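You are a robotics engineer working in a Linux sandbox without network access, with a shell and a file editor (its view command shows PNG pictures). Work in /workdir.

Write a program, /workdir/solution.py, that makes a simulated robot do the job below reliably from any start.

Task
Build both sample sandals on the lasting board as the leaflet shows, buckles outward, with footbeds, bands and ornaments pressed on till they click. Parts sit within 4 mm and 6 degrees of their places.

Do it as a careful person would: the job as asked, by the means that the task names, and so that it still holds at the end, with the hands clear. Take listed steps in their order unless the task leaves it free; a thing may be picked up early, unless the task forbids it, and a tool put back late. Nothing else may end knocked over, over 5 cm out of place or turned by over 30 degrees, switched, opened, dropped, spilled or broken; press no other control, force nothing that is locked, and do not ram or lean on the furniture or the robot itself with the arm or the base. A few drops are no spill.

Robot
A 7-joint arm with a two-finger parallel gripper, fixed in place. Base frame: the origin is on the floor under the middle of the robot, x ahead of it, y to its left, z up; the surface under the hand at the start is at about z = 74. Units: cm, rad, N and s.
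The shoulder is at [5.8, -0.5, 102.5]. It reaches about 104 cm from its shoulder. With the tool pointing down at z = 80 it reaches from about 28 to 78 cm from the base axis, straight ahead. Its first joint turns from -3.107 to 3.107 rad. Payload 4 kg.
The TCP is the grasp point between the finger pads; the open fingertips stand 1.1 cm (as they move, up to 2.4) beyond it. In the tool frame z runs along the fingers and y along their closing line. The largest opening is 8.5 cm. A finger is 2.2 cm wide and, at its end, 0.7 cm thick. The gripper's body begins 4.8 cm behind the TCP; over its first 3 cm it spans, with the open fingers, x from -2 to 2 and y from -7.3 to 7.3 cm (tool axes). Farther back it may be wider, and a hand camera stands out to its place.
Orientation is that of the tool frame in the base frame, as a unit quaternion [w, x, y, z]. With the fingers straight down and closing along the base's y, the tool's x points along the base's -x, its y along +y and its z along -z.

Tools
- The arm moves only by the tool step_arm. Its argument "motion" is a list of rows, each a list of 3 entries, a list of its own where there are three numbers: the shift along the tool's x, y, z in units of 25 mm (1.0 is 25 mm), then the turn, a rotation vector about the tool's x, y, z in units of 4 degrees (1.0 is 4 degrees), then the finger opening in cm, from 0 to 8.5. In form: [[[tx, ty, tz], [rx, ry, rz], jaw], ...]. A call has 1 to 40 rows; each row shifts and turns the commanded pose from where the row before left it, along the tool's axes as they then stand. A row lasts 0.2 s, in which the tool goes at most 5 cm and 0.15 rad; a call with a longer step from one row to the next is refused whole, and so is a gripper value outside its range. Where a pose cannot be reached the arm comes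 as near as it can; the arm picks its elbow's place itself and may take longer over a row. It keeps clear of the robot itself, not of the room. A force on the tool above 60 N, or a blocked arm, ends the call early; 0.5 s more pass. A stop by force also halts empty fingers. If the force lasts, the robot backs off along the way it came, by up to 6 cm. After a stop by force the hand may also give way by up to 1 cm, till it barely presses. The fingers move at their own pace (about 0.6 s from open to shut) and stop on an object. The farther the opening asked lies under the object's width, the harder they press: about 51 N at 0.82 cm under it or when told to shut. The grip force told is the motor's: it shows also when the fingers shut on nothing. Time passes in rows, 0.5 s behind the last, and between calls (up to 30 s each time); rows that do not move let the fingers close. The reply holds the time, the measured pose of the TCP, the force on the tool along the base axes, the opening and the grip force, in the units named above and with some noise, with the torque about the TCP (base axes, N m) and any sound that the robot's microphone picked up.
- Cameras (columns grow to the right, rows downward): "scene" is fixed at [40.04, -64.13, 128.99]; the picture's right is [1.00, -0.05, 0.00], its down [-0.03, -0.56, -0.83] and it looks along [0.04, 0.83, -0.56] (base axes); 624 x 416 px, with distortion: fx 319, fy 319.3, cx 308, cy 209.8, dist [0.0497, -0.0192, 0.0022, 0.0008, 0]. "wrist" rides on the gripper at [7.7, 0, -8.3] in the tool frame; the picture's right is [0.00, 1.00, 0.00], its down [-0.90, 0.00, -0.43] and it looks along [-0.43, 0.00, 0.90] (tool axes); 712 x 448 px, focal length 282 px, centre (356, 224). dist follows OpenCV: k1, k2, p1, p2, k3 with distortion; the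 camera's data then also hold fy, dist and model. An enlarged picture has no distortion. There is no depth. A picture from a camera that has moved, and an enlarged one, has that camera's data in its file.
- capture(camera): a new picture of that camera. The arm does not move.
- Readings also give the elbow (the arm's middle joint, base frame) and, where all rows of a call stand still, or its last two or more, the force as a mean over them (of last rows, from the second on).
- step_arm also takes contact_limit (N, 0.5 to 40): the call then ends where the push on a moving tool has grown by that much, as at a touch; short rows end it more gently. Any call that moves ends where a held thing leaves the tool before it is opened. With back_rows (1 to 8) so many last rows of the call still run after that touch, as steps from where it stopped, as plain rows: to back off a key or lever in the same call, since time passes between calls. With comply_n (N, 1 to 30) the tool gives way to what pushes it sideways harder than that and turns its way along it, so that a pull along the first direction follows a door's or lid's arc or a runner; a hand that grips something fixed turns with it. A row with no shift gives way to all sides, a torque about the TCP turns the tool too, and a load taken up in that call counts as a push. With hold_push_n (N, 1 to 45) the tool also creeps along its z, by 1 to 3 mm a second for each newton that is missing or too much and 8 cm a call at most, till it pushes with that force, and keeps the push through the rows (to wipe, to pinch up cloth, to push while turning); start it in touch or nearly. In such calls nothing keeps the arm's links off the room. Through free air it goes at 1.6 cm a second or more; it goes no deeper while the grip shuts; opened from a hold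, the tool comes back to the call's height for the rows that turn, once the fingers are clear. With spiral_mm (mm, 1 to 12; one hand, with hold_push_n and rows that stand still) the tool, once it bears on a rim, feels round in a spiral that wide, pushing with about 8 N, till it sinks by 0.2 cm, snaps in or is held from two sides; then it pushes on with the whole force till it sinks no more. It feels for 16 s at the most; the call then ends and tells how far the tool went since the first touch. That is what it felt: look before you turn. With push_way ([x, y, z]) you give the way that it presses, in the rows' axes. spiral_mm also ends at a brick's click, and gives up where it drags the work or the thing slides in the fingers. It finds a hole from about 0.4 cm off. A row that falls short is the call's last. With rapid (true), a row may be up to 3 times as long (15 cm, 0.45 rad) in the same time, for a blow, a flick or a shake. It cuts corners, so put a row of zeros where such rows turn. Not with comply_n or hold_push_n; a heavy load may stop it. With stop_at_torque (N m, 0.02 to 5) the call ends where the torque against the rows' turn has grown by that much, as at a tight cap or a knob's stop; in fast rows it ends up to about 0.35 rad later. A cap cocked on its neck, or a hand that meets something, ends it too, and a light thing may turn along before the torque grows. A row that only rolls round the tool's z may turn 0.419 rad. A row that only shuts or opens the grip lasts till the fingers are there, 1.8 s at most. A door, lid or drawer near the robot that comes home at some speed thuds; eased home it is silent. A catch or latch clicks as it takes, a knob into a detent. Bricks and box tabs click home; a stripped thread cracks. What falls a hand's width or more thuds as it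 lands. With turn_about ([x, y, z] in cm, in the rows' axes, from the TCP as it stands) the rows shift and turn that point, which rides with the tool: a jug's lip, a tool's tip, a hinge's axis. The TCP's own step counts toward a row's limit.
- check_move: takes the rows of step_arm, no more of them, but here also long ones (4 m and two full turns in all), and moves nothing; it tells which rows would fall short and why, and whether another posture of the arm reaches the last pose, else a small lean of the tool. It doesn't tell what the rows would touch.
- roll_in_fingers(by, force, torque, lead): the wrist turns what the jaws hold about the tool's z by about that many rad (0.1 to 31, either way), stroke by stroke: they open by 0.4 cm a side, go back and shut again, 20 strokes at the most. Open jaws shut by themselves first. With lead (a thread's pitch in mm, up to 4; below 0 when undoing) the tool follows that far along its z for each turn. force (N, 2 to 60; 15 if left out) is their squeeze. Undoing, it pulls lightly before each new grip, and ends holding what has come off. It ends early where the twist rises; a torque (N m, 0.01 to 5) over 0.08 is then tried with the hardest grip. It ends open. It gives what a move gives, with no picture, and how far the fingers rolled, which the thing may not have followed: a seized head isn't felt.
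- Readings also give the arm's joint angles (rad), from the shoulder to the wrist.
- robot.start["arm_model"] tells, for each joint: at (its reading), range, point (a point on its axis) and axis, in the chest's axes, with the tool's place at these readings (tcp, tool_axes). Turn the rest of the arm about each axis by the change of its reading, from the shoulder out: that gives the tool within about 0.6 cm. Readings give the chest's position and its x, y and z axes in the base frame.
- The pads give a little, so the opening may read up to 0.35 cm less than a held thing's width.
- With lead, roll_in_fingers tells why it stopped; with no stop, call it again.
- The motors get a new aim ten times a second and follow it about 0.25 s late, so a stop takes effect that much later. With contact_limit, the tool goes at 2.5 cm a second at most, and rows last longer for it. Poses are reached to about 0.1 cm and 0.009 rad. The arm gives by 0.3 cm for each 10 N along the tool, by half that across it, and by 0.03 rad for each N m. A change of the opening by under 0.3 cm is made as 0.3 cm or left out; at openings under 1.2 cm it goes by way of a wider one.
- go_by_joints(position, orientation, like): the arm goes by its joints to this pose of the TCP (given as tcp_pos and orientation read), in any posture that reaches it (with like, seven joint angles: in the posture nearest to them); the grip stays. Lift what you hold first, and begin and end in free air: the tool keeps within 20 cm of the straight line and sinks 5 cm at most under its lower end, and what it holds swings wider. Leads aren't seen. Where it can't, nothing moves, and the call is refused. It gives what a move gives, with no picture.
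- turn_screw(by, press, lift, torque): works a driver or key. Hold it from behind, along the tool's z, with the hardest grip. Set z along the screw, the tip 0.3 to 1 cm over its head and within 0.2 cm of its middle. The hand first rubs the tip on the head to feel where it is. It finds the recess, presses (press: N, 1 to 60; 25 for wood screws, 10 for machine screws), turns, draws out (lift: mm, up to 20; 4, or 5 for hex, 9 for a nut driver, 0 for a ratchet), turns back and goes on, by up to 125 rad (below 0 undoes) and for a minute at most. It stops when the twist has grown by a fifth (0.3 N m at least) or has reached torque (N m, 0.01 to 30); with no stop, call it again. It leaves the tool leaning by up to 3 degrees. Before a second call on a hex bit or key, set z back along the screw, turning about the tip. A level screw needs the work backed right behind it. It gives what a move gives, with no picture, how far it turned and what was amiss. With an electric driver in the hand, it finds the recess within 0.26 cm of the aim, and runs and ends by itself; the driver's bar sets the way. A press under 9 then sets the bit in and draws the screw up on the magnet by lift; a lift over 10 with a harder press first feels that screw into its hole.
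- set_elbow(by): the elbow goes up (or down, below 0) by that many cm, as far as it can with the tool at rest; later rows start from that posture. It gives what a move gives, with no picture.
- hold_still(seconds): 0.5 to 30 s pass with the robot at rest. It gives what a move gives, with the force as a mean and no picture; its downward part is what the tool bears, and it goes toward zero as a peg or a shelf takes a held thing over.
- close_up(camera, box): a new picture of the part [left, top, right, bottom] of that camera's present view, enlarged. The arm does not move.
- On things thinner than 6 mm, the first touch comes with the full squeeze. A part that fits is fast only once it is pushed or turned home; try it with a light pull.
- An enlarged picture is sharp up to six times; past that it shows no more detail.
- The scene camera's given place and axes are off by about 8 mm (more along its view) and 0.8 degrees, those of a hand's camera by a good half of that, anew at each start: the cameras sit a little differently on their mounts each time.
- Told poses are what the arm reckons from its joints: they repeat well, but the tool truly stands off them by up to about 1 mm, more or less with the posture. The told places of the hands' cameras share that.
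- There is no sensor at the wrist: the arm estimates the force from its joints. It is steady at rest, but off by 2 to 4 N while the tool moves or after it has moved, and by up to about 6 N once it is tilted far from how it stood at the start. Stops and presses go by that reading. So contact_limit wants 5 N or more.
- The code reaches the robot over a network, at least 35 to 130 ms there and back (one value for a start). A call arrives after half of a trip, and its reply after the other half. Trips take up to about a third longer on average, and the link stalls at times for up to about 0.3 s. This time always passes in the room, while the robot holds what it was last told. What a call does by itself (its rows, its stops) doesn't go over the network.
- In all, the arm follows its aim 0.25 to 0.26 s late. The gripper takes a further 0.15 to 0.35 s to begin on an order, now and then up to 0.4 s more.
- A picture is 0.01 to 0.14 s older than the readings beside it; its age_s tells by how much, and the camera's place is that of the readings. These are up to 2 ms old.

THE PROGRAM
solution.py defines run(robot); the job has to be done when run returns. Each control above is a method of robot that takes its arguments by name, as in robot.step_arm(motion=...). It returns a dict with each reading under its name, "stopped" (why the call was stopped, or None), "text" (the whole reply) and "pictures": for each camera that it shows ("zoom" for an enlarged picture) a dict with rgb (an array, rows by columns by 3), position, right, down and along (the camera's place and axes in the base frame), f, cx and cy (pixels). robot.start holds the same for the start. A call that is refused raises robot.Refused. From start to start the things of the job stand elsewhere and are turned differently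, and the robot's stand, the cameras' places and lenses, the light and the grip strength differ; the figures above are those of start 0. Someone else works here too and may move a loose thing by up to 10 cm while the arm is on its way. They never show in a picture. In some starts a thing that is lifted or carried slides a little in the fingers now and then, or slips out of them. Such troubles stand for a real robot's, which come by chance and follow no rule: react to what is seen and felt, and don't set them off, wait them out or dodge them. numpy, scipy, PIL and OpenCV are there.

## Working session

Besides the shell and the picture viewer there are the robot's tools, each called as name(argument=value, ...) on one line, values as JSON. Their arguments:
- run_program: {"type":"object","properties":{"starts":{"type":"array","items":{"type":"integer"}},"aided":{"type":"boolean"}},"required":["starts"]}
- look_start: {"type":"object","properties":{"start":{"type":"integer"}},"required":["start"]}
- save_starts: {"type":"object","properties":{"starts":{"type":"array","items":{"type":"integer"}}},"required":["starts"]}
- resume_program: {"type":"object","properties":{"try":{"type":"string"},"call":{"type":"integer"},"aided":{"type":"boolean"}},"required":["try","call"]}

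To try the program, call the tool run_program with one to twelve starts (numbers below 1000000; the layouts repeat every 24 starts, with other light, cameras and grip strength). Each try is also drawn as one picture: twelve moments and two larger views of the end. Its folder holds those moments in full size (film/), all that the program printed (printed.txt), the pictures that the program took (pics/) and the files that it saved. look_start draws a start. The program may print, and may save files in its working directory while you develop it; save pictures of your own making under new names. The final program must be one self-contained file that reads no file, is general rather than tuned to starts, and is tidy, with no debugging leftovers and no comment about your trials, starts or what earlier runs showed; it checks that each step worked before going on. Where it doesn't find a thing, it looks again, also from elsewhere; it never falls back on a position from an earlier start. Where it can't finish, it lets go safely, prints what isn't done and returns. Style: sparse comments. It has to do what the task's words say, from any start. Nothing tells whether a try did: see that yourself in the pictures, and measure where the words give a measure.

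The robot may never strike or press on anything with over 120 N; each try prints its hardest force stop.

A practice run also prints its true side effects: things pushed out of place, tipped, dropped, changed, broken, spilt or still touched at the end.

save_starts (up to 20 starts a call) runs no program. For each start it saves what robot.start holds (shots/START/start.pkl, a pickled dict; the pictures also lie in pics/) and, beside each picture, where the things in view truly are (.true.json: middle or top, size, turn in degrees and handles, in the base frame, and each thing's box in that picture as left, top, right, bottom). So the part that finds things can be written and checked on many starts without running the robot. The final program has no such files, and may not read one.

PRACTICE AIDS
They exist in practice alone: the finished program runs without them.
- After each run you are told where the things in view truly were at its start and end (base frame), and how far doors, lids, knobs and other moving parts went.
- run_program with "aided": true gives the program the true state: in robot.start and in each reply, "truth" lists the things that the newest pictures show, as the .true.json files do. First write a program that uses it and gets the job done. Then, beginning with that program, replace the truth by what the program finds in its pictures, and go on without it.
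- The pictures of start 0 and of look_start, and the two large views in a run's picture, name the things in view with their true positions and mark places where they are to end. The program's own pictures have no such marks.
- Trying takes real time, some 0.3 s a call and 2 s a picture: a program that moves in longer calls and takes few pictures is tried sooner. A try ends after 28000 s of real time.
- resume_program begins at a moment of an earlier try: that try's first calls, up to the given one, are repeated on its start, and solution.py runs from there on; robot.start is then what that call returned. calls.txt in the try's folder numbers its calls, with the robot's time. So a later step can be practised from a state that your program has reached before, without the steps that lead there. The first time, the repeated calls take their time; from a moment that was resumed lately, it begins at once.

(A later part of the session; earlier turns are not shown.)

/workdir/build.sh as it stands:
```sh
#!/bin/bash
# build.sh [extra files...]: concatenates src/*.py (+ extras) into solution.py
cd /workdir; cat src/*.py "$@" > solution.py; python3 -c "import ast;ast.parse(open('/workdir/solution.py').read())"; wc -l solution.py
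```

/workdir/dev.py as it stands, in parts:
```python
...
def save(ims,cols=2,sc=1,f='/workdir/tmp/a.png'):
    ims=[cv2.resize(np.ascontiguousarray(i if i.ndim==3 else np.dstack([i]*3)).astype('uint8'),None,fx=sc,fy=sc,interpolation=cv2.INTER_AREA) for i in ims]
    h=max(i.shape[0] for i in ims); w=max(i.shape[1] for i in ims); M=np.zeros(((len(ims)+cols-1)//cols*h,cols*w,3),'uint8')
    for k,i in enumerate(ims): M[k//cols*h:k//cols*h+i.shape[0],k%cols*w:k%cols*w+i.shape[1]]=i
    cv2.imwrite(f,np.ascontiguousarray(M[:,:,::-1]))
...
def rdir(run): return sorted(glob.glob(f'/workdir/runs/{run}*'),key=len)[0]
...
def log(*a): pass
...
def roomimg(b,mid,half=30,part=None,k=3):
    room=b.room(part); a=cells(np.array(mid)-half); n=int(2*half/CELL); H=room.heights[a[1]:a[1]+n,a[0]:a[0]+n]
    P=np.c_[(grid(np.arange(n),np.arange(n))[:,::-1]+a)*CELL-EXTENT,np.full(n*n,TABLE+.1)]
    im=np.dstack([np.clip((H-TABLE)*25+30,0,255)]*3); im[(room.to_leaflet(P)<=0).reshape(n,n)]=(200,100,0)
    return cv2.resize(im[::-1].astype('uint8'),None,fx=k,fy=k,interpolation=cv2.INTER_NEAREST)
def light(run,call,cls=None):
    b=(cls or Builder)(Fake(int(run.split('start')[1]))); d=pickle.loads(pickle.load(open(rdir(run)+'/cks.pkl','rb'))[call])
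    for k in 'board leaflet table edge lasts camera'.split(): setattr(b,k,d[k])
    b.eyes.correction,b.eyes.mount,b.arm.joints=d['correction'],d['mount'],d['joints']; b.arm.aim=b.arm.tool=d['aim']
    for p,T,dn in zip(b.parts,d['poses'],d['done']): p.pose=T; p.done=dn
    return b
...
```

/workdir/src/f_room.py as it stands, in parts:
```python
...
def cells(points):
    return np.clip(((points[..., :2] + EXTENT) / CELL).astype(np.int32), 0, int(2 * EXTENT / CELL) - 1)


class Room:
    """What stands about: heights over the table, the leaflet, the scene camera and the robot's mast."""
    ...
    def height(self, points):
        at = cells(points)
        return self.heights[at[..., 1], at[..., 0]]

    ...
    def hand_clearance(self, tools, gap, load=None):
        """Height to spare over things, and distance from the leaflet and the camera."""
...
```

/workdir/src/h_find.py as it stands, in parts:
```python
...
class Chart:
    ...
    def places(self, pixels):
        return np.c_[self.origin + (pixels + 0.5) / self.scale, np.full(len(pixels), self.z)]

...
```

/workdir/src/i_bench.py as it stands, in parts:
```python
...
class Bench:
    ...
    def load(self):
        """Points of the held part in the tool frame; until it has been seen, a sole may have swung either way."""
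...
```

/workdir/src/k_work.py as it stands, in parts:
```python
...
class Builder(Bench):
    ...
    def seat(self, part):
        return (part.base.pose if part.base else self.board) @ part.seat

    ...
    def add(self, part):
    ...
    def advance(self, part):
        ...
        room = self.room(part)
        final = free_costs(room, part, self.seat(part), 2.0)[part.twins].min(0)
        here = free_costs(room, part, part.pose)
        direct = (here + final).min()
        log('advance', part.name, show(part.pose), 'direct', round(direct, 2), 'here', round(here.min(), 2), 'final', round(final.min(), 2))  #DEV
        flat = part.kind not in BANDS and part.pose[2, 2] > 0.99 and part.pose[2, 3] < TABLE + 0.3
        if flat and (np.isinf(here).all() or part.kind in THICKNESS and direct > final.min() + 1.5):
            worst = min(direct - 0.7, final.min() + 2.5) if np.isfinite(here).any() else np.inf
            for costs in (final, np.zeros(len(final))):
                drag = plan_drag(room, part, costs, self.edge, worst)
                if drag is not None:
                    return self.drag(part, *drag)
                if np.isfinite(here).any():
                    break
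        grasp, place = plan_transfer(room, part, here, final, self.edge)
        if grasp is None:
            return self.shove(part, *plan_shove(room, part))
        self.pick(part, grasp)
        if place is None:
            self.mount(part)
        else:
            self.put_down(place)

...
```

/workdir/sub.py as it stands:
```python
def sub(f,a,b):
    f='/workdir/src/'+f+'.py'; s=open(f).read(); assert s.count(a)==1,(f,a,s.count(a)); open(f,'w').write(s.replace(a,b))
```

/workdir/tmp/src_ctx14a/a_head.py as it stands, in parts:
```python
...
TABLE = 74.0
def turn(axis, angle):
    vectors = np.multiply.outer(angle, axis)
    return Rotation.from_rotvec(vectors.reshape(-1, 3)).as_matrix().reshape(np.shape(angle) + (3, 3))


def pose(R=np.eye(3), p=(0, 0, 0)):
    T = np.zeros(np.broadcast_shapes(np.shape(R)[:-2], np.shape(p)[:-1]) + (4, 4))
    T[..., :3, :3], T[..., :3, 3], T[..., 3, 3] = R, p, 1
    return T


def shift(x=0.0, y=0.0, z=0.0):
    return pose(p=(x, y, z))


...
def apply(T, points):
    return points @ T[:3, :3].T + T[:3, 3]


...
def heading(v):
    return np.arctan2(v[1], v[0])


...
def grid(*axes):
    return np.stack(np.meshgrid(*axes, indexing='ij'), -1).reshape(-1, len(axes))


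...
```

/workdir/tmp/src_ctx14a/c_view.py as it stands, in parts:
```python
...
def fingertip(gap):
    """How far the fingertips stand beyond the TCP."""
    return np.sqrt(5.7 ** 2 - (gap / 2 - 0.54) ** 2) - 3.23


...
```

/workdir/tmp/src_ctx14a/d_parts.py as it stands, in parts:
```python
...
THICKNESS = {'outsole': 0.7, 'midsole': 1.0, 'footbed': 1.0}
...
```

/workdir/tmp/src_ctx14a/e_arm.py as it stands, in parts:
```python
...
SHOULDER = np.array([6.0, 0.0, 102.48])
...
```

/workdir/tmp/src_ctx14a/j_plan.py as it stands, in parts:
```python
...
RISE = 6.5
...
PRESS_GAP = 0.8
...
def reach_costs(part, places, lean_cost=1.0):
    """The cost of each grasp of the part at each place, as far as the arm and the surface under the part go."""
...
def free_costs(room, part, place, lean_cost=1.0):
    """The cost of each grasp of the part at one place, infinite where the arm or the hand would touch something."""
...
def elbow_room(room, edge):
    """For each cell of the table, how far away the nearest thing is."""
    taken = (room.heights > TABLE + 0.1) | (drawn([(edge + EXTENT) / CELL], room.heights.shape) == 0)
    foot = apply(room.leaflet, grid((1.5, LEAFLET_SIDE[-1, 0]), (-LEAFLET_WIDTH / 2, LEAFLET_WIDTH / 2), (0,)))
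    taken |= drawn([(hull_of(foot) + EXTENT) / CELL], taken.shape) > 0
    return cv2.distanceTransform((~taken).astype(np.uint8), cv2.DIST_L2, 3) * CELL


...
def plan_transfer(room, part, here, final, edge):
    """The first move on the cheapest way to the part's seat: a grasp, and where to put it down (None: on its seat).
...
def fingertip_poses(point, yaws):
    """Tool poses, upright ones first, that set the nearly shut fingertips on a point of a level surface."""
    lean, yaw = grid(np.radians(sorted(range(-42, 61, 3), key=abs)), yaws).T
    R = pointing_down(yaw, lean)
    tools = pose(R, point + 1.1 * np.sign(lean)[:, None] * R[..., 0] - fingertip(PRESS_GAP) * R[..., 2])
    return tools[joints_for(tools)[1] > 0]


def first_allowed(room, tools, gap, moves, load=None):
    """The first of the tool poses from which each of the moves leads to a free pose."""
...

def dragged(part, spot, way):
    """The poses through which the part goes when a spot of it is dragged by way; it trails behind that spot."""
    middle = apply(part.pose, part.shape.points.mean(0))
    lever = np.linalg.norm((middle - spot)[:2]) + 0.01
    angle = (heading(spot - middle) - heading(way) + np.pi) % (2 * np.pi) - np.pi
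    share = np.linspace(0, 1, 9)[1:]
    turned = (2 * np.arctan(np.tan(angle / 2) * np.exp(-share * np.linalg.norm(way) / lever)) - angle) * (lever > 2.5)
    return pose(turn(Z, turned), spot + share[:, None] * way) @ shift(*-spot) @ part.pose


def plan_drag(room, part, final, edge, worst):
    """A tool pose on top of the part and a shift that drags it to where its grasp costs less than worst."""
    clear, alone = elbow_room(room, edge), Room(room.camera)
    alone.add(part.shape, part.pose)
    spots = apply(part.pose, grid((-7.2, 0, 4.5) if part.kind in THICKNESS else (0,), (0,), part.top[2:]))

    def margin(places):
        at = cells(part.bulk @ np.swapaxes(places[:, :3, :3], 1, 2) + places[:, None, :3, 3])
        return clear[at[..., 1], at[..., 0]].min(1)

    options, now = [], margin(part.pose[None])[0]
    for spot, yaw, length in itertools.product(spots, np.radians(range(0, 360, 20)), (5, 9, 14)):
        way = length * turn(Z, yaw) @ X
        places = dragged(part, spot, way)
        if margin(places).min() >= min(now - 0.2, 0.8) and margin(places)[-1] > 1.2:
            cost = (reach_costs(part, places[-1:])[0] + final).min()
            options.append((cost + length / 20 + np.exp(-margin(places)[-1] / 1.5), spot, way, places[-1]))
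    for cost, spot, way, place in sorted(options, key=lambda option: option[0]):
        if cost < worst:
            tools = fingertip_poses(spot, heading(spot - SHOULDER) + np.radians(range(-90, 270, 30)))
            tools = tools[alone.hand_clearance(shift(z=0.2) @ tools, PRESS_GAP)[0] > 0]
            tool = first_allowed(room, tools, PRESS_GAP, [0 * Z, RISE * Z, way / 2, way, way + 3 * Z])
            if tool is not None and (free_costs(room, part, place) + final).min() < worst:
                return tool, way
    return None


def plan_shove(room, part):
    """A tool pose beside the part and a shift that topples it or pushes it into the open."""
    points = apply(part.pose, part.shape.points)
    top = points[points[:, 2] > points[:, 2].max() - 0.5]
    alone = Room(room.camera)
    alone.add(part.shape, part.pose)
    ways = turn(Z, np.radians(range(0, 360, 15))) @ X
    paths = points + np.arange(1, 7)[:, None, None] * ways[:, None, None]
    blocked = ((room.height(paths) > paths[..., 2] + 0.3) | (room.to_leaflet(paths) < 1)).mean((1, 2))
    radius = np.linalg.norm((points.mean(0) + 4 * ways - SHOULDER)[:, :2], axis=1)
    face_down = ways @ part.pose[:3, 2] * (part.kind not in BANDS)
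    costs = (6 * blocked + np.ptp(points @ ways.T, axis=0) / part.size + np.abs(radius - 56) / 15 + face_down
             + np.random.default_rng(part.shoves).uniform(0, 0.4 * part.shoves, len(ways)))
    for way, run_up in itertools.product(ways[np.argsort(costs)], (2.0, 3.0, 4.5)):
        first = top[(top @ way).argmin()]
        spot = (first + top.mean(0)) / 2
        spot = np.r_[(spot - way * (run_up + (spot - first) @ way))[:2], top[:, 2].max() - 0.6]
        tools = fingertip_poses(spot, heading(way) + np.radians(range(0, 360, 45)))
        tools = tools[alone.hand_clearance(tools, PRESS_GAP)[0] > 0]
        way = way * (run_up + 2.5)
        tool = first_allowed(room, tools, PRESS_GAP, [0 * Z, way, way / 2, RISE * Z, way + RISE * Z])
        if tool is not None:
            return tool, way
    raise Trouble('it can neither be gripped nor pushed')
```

```bash
cd /workdir && cp src/j_plan.py tmp/j_plan_old.py && python3 - <<'E'
from sub import sub
sub('j_plan','''def dragged(part, spot, way):
    """The poses through which the part goes when a spot of it is dragged by way; it trails behind that spot."""
    middle = apply(part.pose, part.shape.points.mean(0))
    lever = np.linalg.norm((middle - spot)[:2]) + 0.01
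    angle = (heading(spot - middle) - heading(way) + np.pi) % (2 * np.pi) - np.pi
    share = np.linspace(0, 1, 9)[1:]
    turned = (2 * np.arctan(np.tan(angle / 2) * np.exp(-share * np.linalg.norm(way) / lever)) - angle) * (lever > 2.5)
''','''def dragged(part, spot, way, rate):
    """The poses through which the part goes when a spot of it is dragged; it swings behind by up to rate rad a cm."""
    lever = (spot - apply(part.pose, part.shape.points.mean(0)))[:2]
    angle = (heading(lever) - heading(way) + np.pi) % (2 * np.pi) - np.pi
    share, rate = np.linspace(0, 1, 9)[1:], rate * (np.linalg.norm(lever) > 2.5)
    turned = 2 * np.arctan(np.tan(angle / 2) * np.exp(-rate * share * np.linalg.norm(way))) - angle
''')
sub('j_plan','''    def margin(places):
        at = cells(part.bulk @ np.swapaxes(places[:, :3, :3], 1, 2) + places[:, None, :3, 3])
        return clear[at[..., 1], at[..., 0]].min(1)

    options, now = [], margin(part.pose[None])[0]
''','''    def margins(places):
        at = cells(part.bulk @ np.swapaxes(places[:, :3, :3], 1, 2) + places[:, None, :3, 3])
        return clear[at[..., 1], at[..., 0]]

    options, now = [], margins(part.pose[None])[0]
''')
sub('j_plan','''        places = dragged(part, spot, way)
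        if margin(places).min() >= min(now - 0.2, 0.8) and margin(places)[-1] > 1.2:
            cost = (reach_costs(part, places[-1:])[0] + final).min()
            options.append((cost + length / 20 + np.exp(-margin(places)[-1] / 1.5), spot, way, places[-1]))
''','''        paths = [dragged(part, spot, way, rate) for rate in (0.04, 0, 0.075)]
        place, free = paths[0][-1], np.array([margins(path) for path in paths])
        if free[0].min() >= min(now.min() - 0.2, 0.8) and free[0, -1].min() > 1.2:
            brushing = np.maximum(np.minimum(now - 0.2, 0.8) - free, 0).sum(-1).max()
            cost = (reach_costs(part, place[None])[0] + final).min() + length / 20 + min(brushing, 4)
            options.append((cost + np.exp(-free[0, -1].min() / 1.5), spot, way, place))
''')
E
grep -n "def heading" -A3 src/*.py; cat > tmp/ds.py <<'E'
exec(open('dev.py').read())
from multiprocessing import Pool
NEW=dict(globals()); new_drag,true_dragged=plan_drag,dragged
OLD=dict(globals()); exec(open('tmp/j_plan_old.py').read(),OLD)
def job(a):
    run,which,seed=a; c=pickle.load(open(rdir(run)+'/cks.pkl','rb')); b=light(run,min(c)); rng=np.random.default_rng(seed); out=[]
    pd=OLD['plan_drag'] if which=='old' else new_drag
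    for part in b.parts[:6]:
        if part.pose is None: continue
        n=hit=0; end='loop'
        for _ in range(8):
            room=b.room(part); final=free_costs(room,part,b.seat(part),2.0)[part.twins].min(0); here=free_costs(room,part,part.pose); direct=(here+final).min(); drag=None
            if np.isinf(here).all() or direct>final.min()+1.5:
                worst=min(direct-.7,final.min()+2.5) if np.isfinite(here).any() else np.inf
                for costs in (final,np.zeros(len(final))):
                    drag=pd(room,part,costs,b.edge,worst)
                    if drag is not None or np.isfinite(here).any(): break
            if drag is None:
                g,pl=plan_transfer(room,part,here,final,b.edge); end='SHOVE' if g is None else 'ok' if pl is None else 'regrasp'; break
            tool,way=drag; spots=apply(part.pose,grid((-7.2,0,4.5),(0,),part.top[2:])); tip=apply(tool,fingertip(.8)*Z); s=spots[np.linalg.norm(spots-tip,axis=1).argmin()]
            path=true_dragged(part,s,way,rng.uniform(0,.07)); pts=np.array([apply(T,part.bulk) for T in path])
            hit+=int((room.height(pts)>TABLE+.1).sum(1).max()>(room.height(apply(part.pose,part.bulk))>TABLE+.1).sum()+1); n+=1; part.pose=path[-1]
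        out.append((n,hit,end)); part.pose=b.seat(part); part.done=True
    return out
if __name__=='__main__':
    runs=[f'066_start{n}' for n in range(552,560)]+[f'067_start{n}' for n in range(560,572)]+['062_start548']+[f'057_start{n}' for n in (525,526,527)]
    import collections
    for which in sys.argv[1:]:
        with Pool(2) as Q: R=Q.map(job,[(r,which,s) for r in runs for s in (0,1)],1)
        A=sum(R,[]); print(which,'drags',sum(a[0] for a in A),'max',max(a[0] for a in A),'hits',sum(a[1] for a in A),collections.Counter(a[2] for a in A),[(runs[k//2],a) for k,r in enumerate(R) for a in r if a[1] or a[2] in('SHOVE','loop')],flush=True)
E
time timeout 570 python3 tmp/ds.py old new
```

```text
src/a_head.py:59:def heading(v):
src/a_head.py-60-    return np.arctan2(v[1], v[0])
src/a_head.py-61-
src/a_head.py-62-
old drags 94 max 3 hits 9 Counter({'ok': 282, 'regrasp': 6}) [('066_start552', (2, 1, 'ok')), ('066_start552', (3, 2, 'ok')), ('066_start555', (2, 1, 'ok')), ('066_start555', (2, 1, 'ok')), ('067_start566', (2, 1, 'ok')), ('067_start570', (1, 1, 'ok')), ('067_start570', (1, 1, 'ok')), ('057_start525', (2, 1, 'ok'))]
new drags 75 max 2 hits 0 Counter({'ok': 277, 'regrasp': 8, 'SHOVE': 3}) [('066_start552', (0, 0, 'SHOVE')), ('066_start552', (0, 0, 'SHOVE')), ('067_start566', (1, 0, 'SHOVE'))]
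real	0m56.715s
user	1m43.513s
sys	0m1.831s
```

```bash
cd /workdir && cat > tmp/ds2.py <<'E'
exec(open('dev.py').read())
ims=[]
for run in ('066_start552','067_start566','067_start563'):
    c=pickle.load(open(rdir(run)+'/cks.pkl','rb')); b=light(run,min(c))
    for p in b.parts[:5]: p.pose=b.seat(p); p.done=True
    part=b.parts[5]; im=roomimg(b,part.pose[:2,3]-[5,8],28,None,2).copy(); ims.append(im)
    room=b.room(part); print(run,part.pose[:2,3],np.linalg.norm(part.pose[:2,3]-SHOULDER[:2]))
    print([l[:75] for l in open(rdir(run)+'/log.txt') if 'advance right footbed' in l or '] drag' in l])
save(ims,3,.75)
E
python3 tmp/ds2.py
```

```text
066_start552 [61.666 74.85 ] 93.27995821775797
['[79] drag (65.49,59.07,77.70 y-45.2 t156.0) [ -7.  -12.1   0. ]\n', '[154] advance right footbed (61.67,74.85,74.00 y45.9 t0.0) direct inf here ', '[154] drag (55.98,79.05,77.52 y-32.3 t135.0) [  2.4 -13.8   0. ]\n', '[167] advance right footbed (65.83,65.25,74.00 y75.2 t0.0) direct inf here ', '[167] drag (69.69,63.61,77.61 y-45.0 t141.0) [-6.9  5.8  0. ]\n', '[180] advance right footbed (59.03,71.06,74.00 y75.8 t0.0) direct inf here ', '[180] drag (51.98,72.72,77.70 y-32.3 t153.0) [ 4.5 -7.8  0. ]\n', '[193] advance right footbed (63.09,66.22,74.00 y98.7 t0.0) direct 2.9 here ', '[193] drag (67.15,66.49,77.64 y-42.6 t144.0) [-3.8  3.2  0. ]\n', '[208] advance right footbed (59.26,69.84,74.00 y89.7 t0.0) direct inf here ', '[208] drag (52.06,69.88,77.70 y-33.4 t156.0) [ 1.6 -8.9  0. ]\n', '[221] advance right footbed (59.57,64.84,74.00 y119.0 t0.0) direct 1.69 her']
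067_start566 [72.671 58.111] 88.44158037927339
['[123] drag (75.60,-32.07,77.64 y35.5 t168.0) [-4.5  7.8  0. ]\n', '[136] drag (70.59,-23.81,77.47 y159.8 t180.0) [-0.9  4.9  0. ]\n', '[173] advance right footbed (72.67,58.11,74.00 y-133.7 t0.0) direct inf her', '[173] drag (77.54,52.89,77.67 y-53.5 t147.0) [-10.7  -9.    0. ]\n', '[186] advance right footbed (66.02,51.27,74.00 y-168.6 t0.0) direct 3.18 he', '[186] drag (68.00,44.62,77.61 y-54.3 t171.0) [-4.5 -7.8  0. ]\n', '[199] advance right footbed (61.66,43.44,74.00 y-168.8 t0.0) direct 0.33 he']
067_start563 [71.813 59.842] 88.95162352183233
['[139] advance right footbed (71.81,59.84,74.00 y-107.2 t0.0) direct inf her', '[139] drag (78.04,57.19,77.57 y-51.6 t138.0) [-14.   0.   0.]\n', '[154] advance right footbed (57.89,59.85,74.00 y-108.9 t0.0) direct inf her', '[154] drag (58.17,60.17,77.67 y-40.9 t165.0) [  2.4 -13.8   0. ]\n', '[167] advance right footbed (60.09,47.00,74.00 y-106.7 t0.0) direct 0.35 he']
```

View /workdir/tmp/a.png

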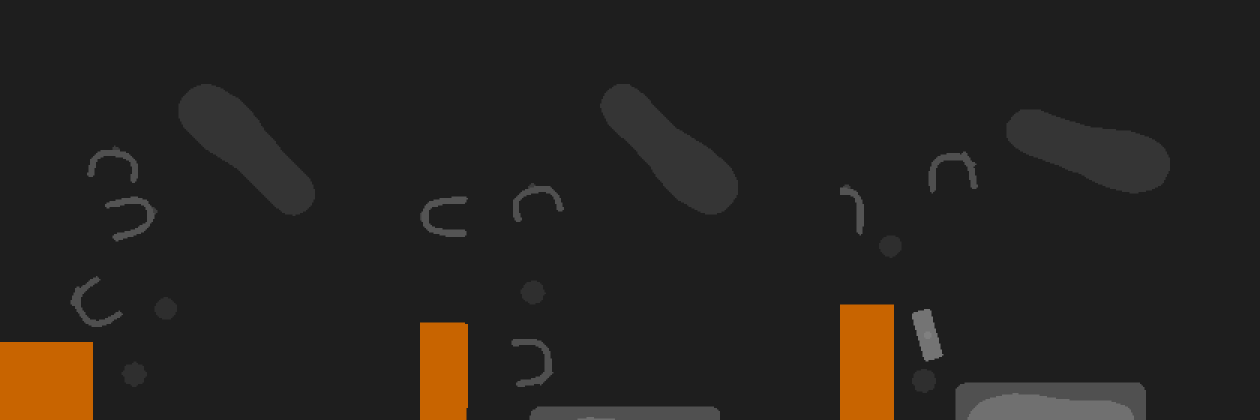

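```bash
cd /workdir && python3 - <<'E'
from sub import sub
s=open('src/j_plan.py').read()
a=s.index('def plan_drag'); b=s.index('def plan_shove')
s=s[:a]+'''def plan_drag(room, part, final, edge, worst):
    """A tool pose on top of the part and a shift that drags it to where its grasp costs less than worst.

    With no limit on that cost, a place from which it must be regrasped will do, or else one that is nearer.
    """
    clear, alone, final = elbow_room(room, edge), Room(room.camera), np.minimum(final, 10)
    alone.add(part.shape, part.pose)
    spots = apply(part.pose, grid((-7.2, 0, 4.5) if part.kind in THICKNESS else (0,), (0,), part.top[2:]))

    def margins(places):
        at = cells(part.bulk @ np.swapaxes(places[:, :3, :3], 1, 2) + places[:, None, :3, 3])
        return clear[at[..., 1], at[..., 0]]

    options, now = [], margins(part.pose[None])[0]
    for spot, yaw, length in itertools.product(spots, np.radians(range(0, 360, 20)), (5, 9, 14, 19)):
        way = length * turn(Z, yaw) @ X
        paths = [dragged(part, spot, way, rate) for rate in (0.04, 0, 0.075)]
        place, free = paths[0][-1], np.array([margins(path) for path in paths])
        if free[0].min() >= min(now.min() - 0.2, 0.8) and free[0, -1].min() > 1.2:
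            brushing = np.maximum(np.minimum(now - 0.2, 0.8) - free, 0).sum(-1).max()
            cost = length / 20 + min(brushing, 4) + np.exp(-free[0, -1].min() / 1.5)
            options.append((cost + (reach_costs(part, place[None])[0] + final).min(), spot, way, place))
            before, after = (np.linalg.norm((T[:3, 3] - SHOULDER)[:2]) for T in (part.pose, place))
            if 56 < after < before - 3:
                options.append((cost + after / 3, spot, way, None))
    for cost, spot, way, place in sorted(options, key=lambda option: option[0]):
        if cost < worst:
            tools = fingertip_poses(spot, heading(spot - SHOULDER) + np.radians(range(-90, 270, 30)))
            tools = tools[alone.hand_clearance(shift(z=0.2) @ tools, PRESS_GAP)[0] > 0]
            moves = [RISE * Z, *np.linspace(0 * way, way, 5), way + 3 * Z]
            tool = first_allowed(room, tools, PRESS_GAP, moves)
            if tool is not None and (place is None or (free_costs(room, part, place) + final).min() < worst):
                return tool, way
    return None


'''+s[b:]
open('src/j_plan.py','w').write(s)
sub('k_work','''            for costs in (final, np.zeros(len(final))):
                drag = plan_drag(room, part, costs, self.edge, worst)
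                if drag is not None:
                    return self.drag(part, *drag)
                if np.isfinite(here).any():
                    break
''','''            drag = plan_drag(room, part, final, self.edge, worst)
            if drag is not None:
                return self.drag(part, *drag)
''')
E
sed -i 's/for s in (0,1)\]/for s in range(4)]/; s|runs\[k//2\]|runs[k//4]|' tmp/ds.py; time timeout 570 python3 tmp/ds.py new
```

```text
new drags 160 max 2 hits 2 Counter({'ok': 560, 'regrasp': 16}) [('066_start552', (2, 1, 'ok')), ('066_start552', (2, 1, 'ok'))]
real	0m58.910s
user	1m48.990s
sys	0m1.591s
```

```bash
cd /workdir && ./build.sh tmp/dbg.py && awk 'length>120' src/*.py | grep -v DEV
```

```text
2451 solution.py
```

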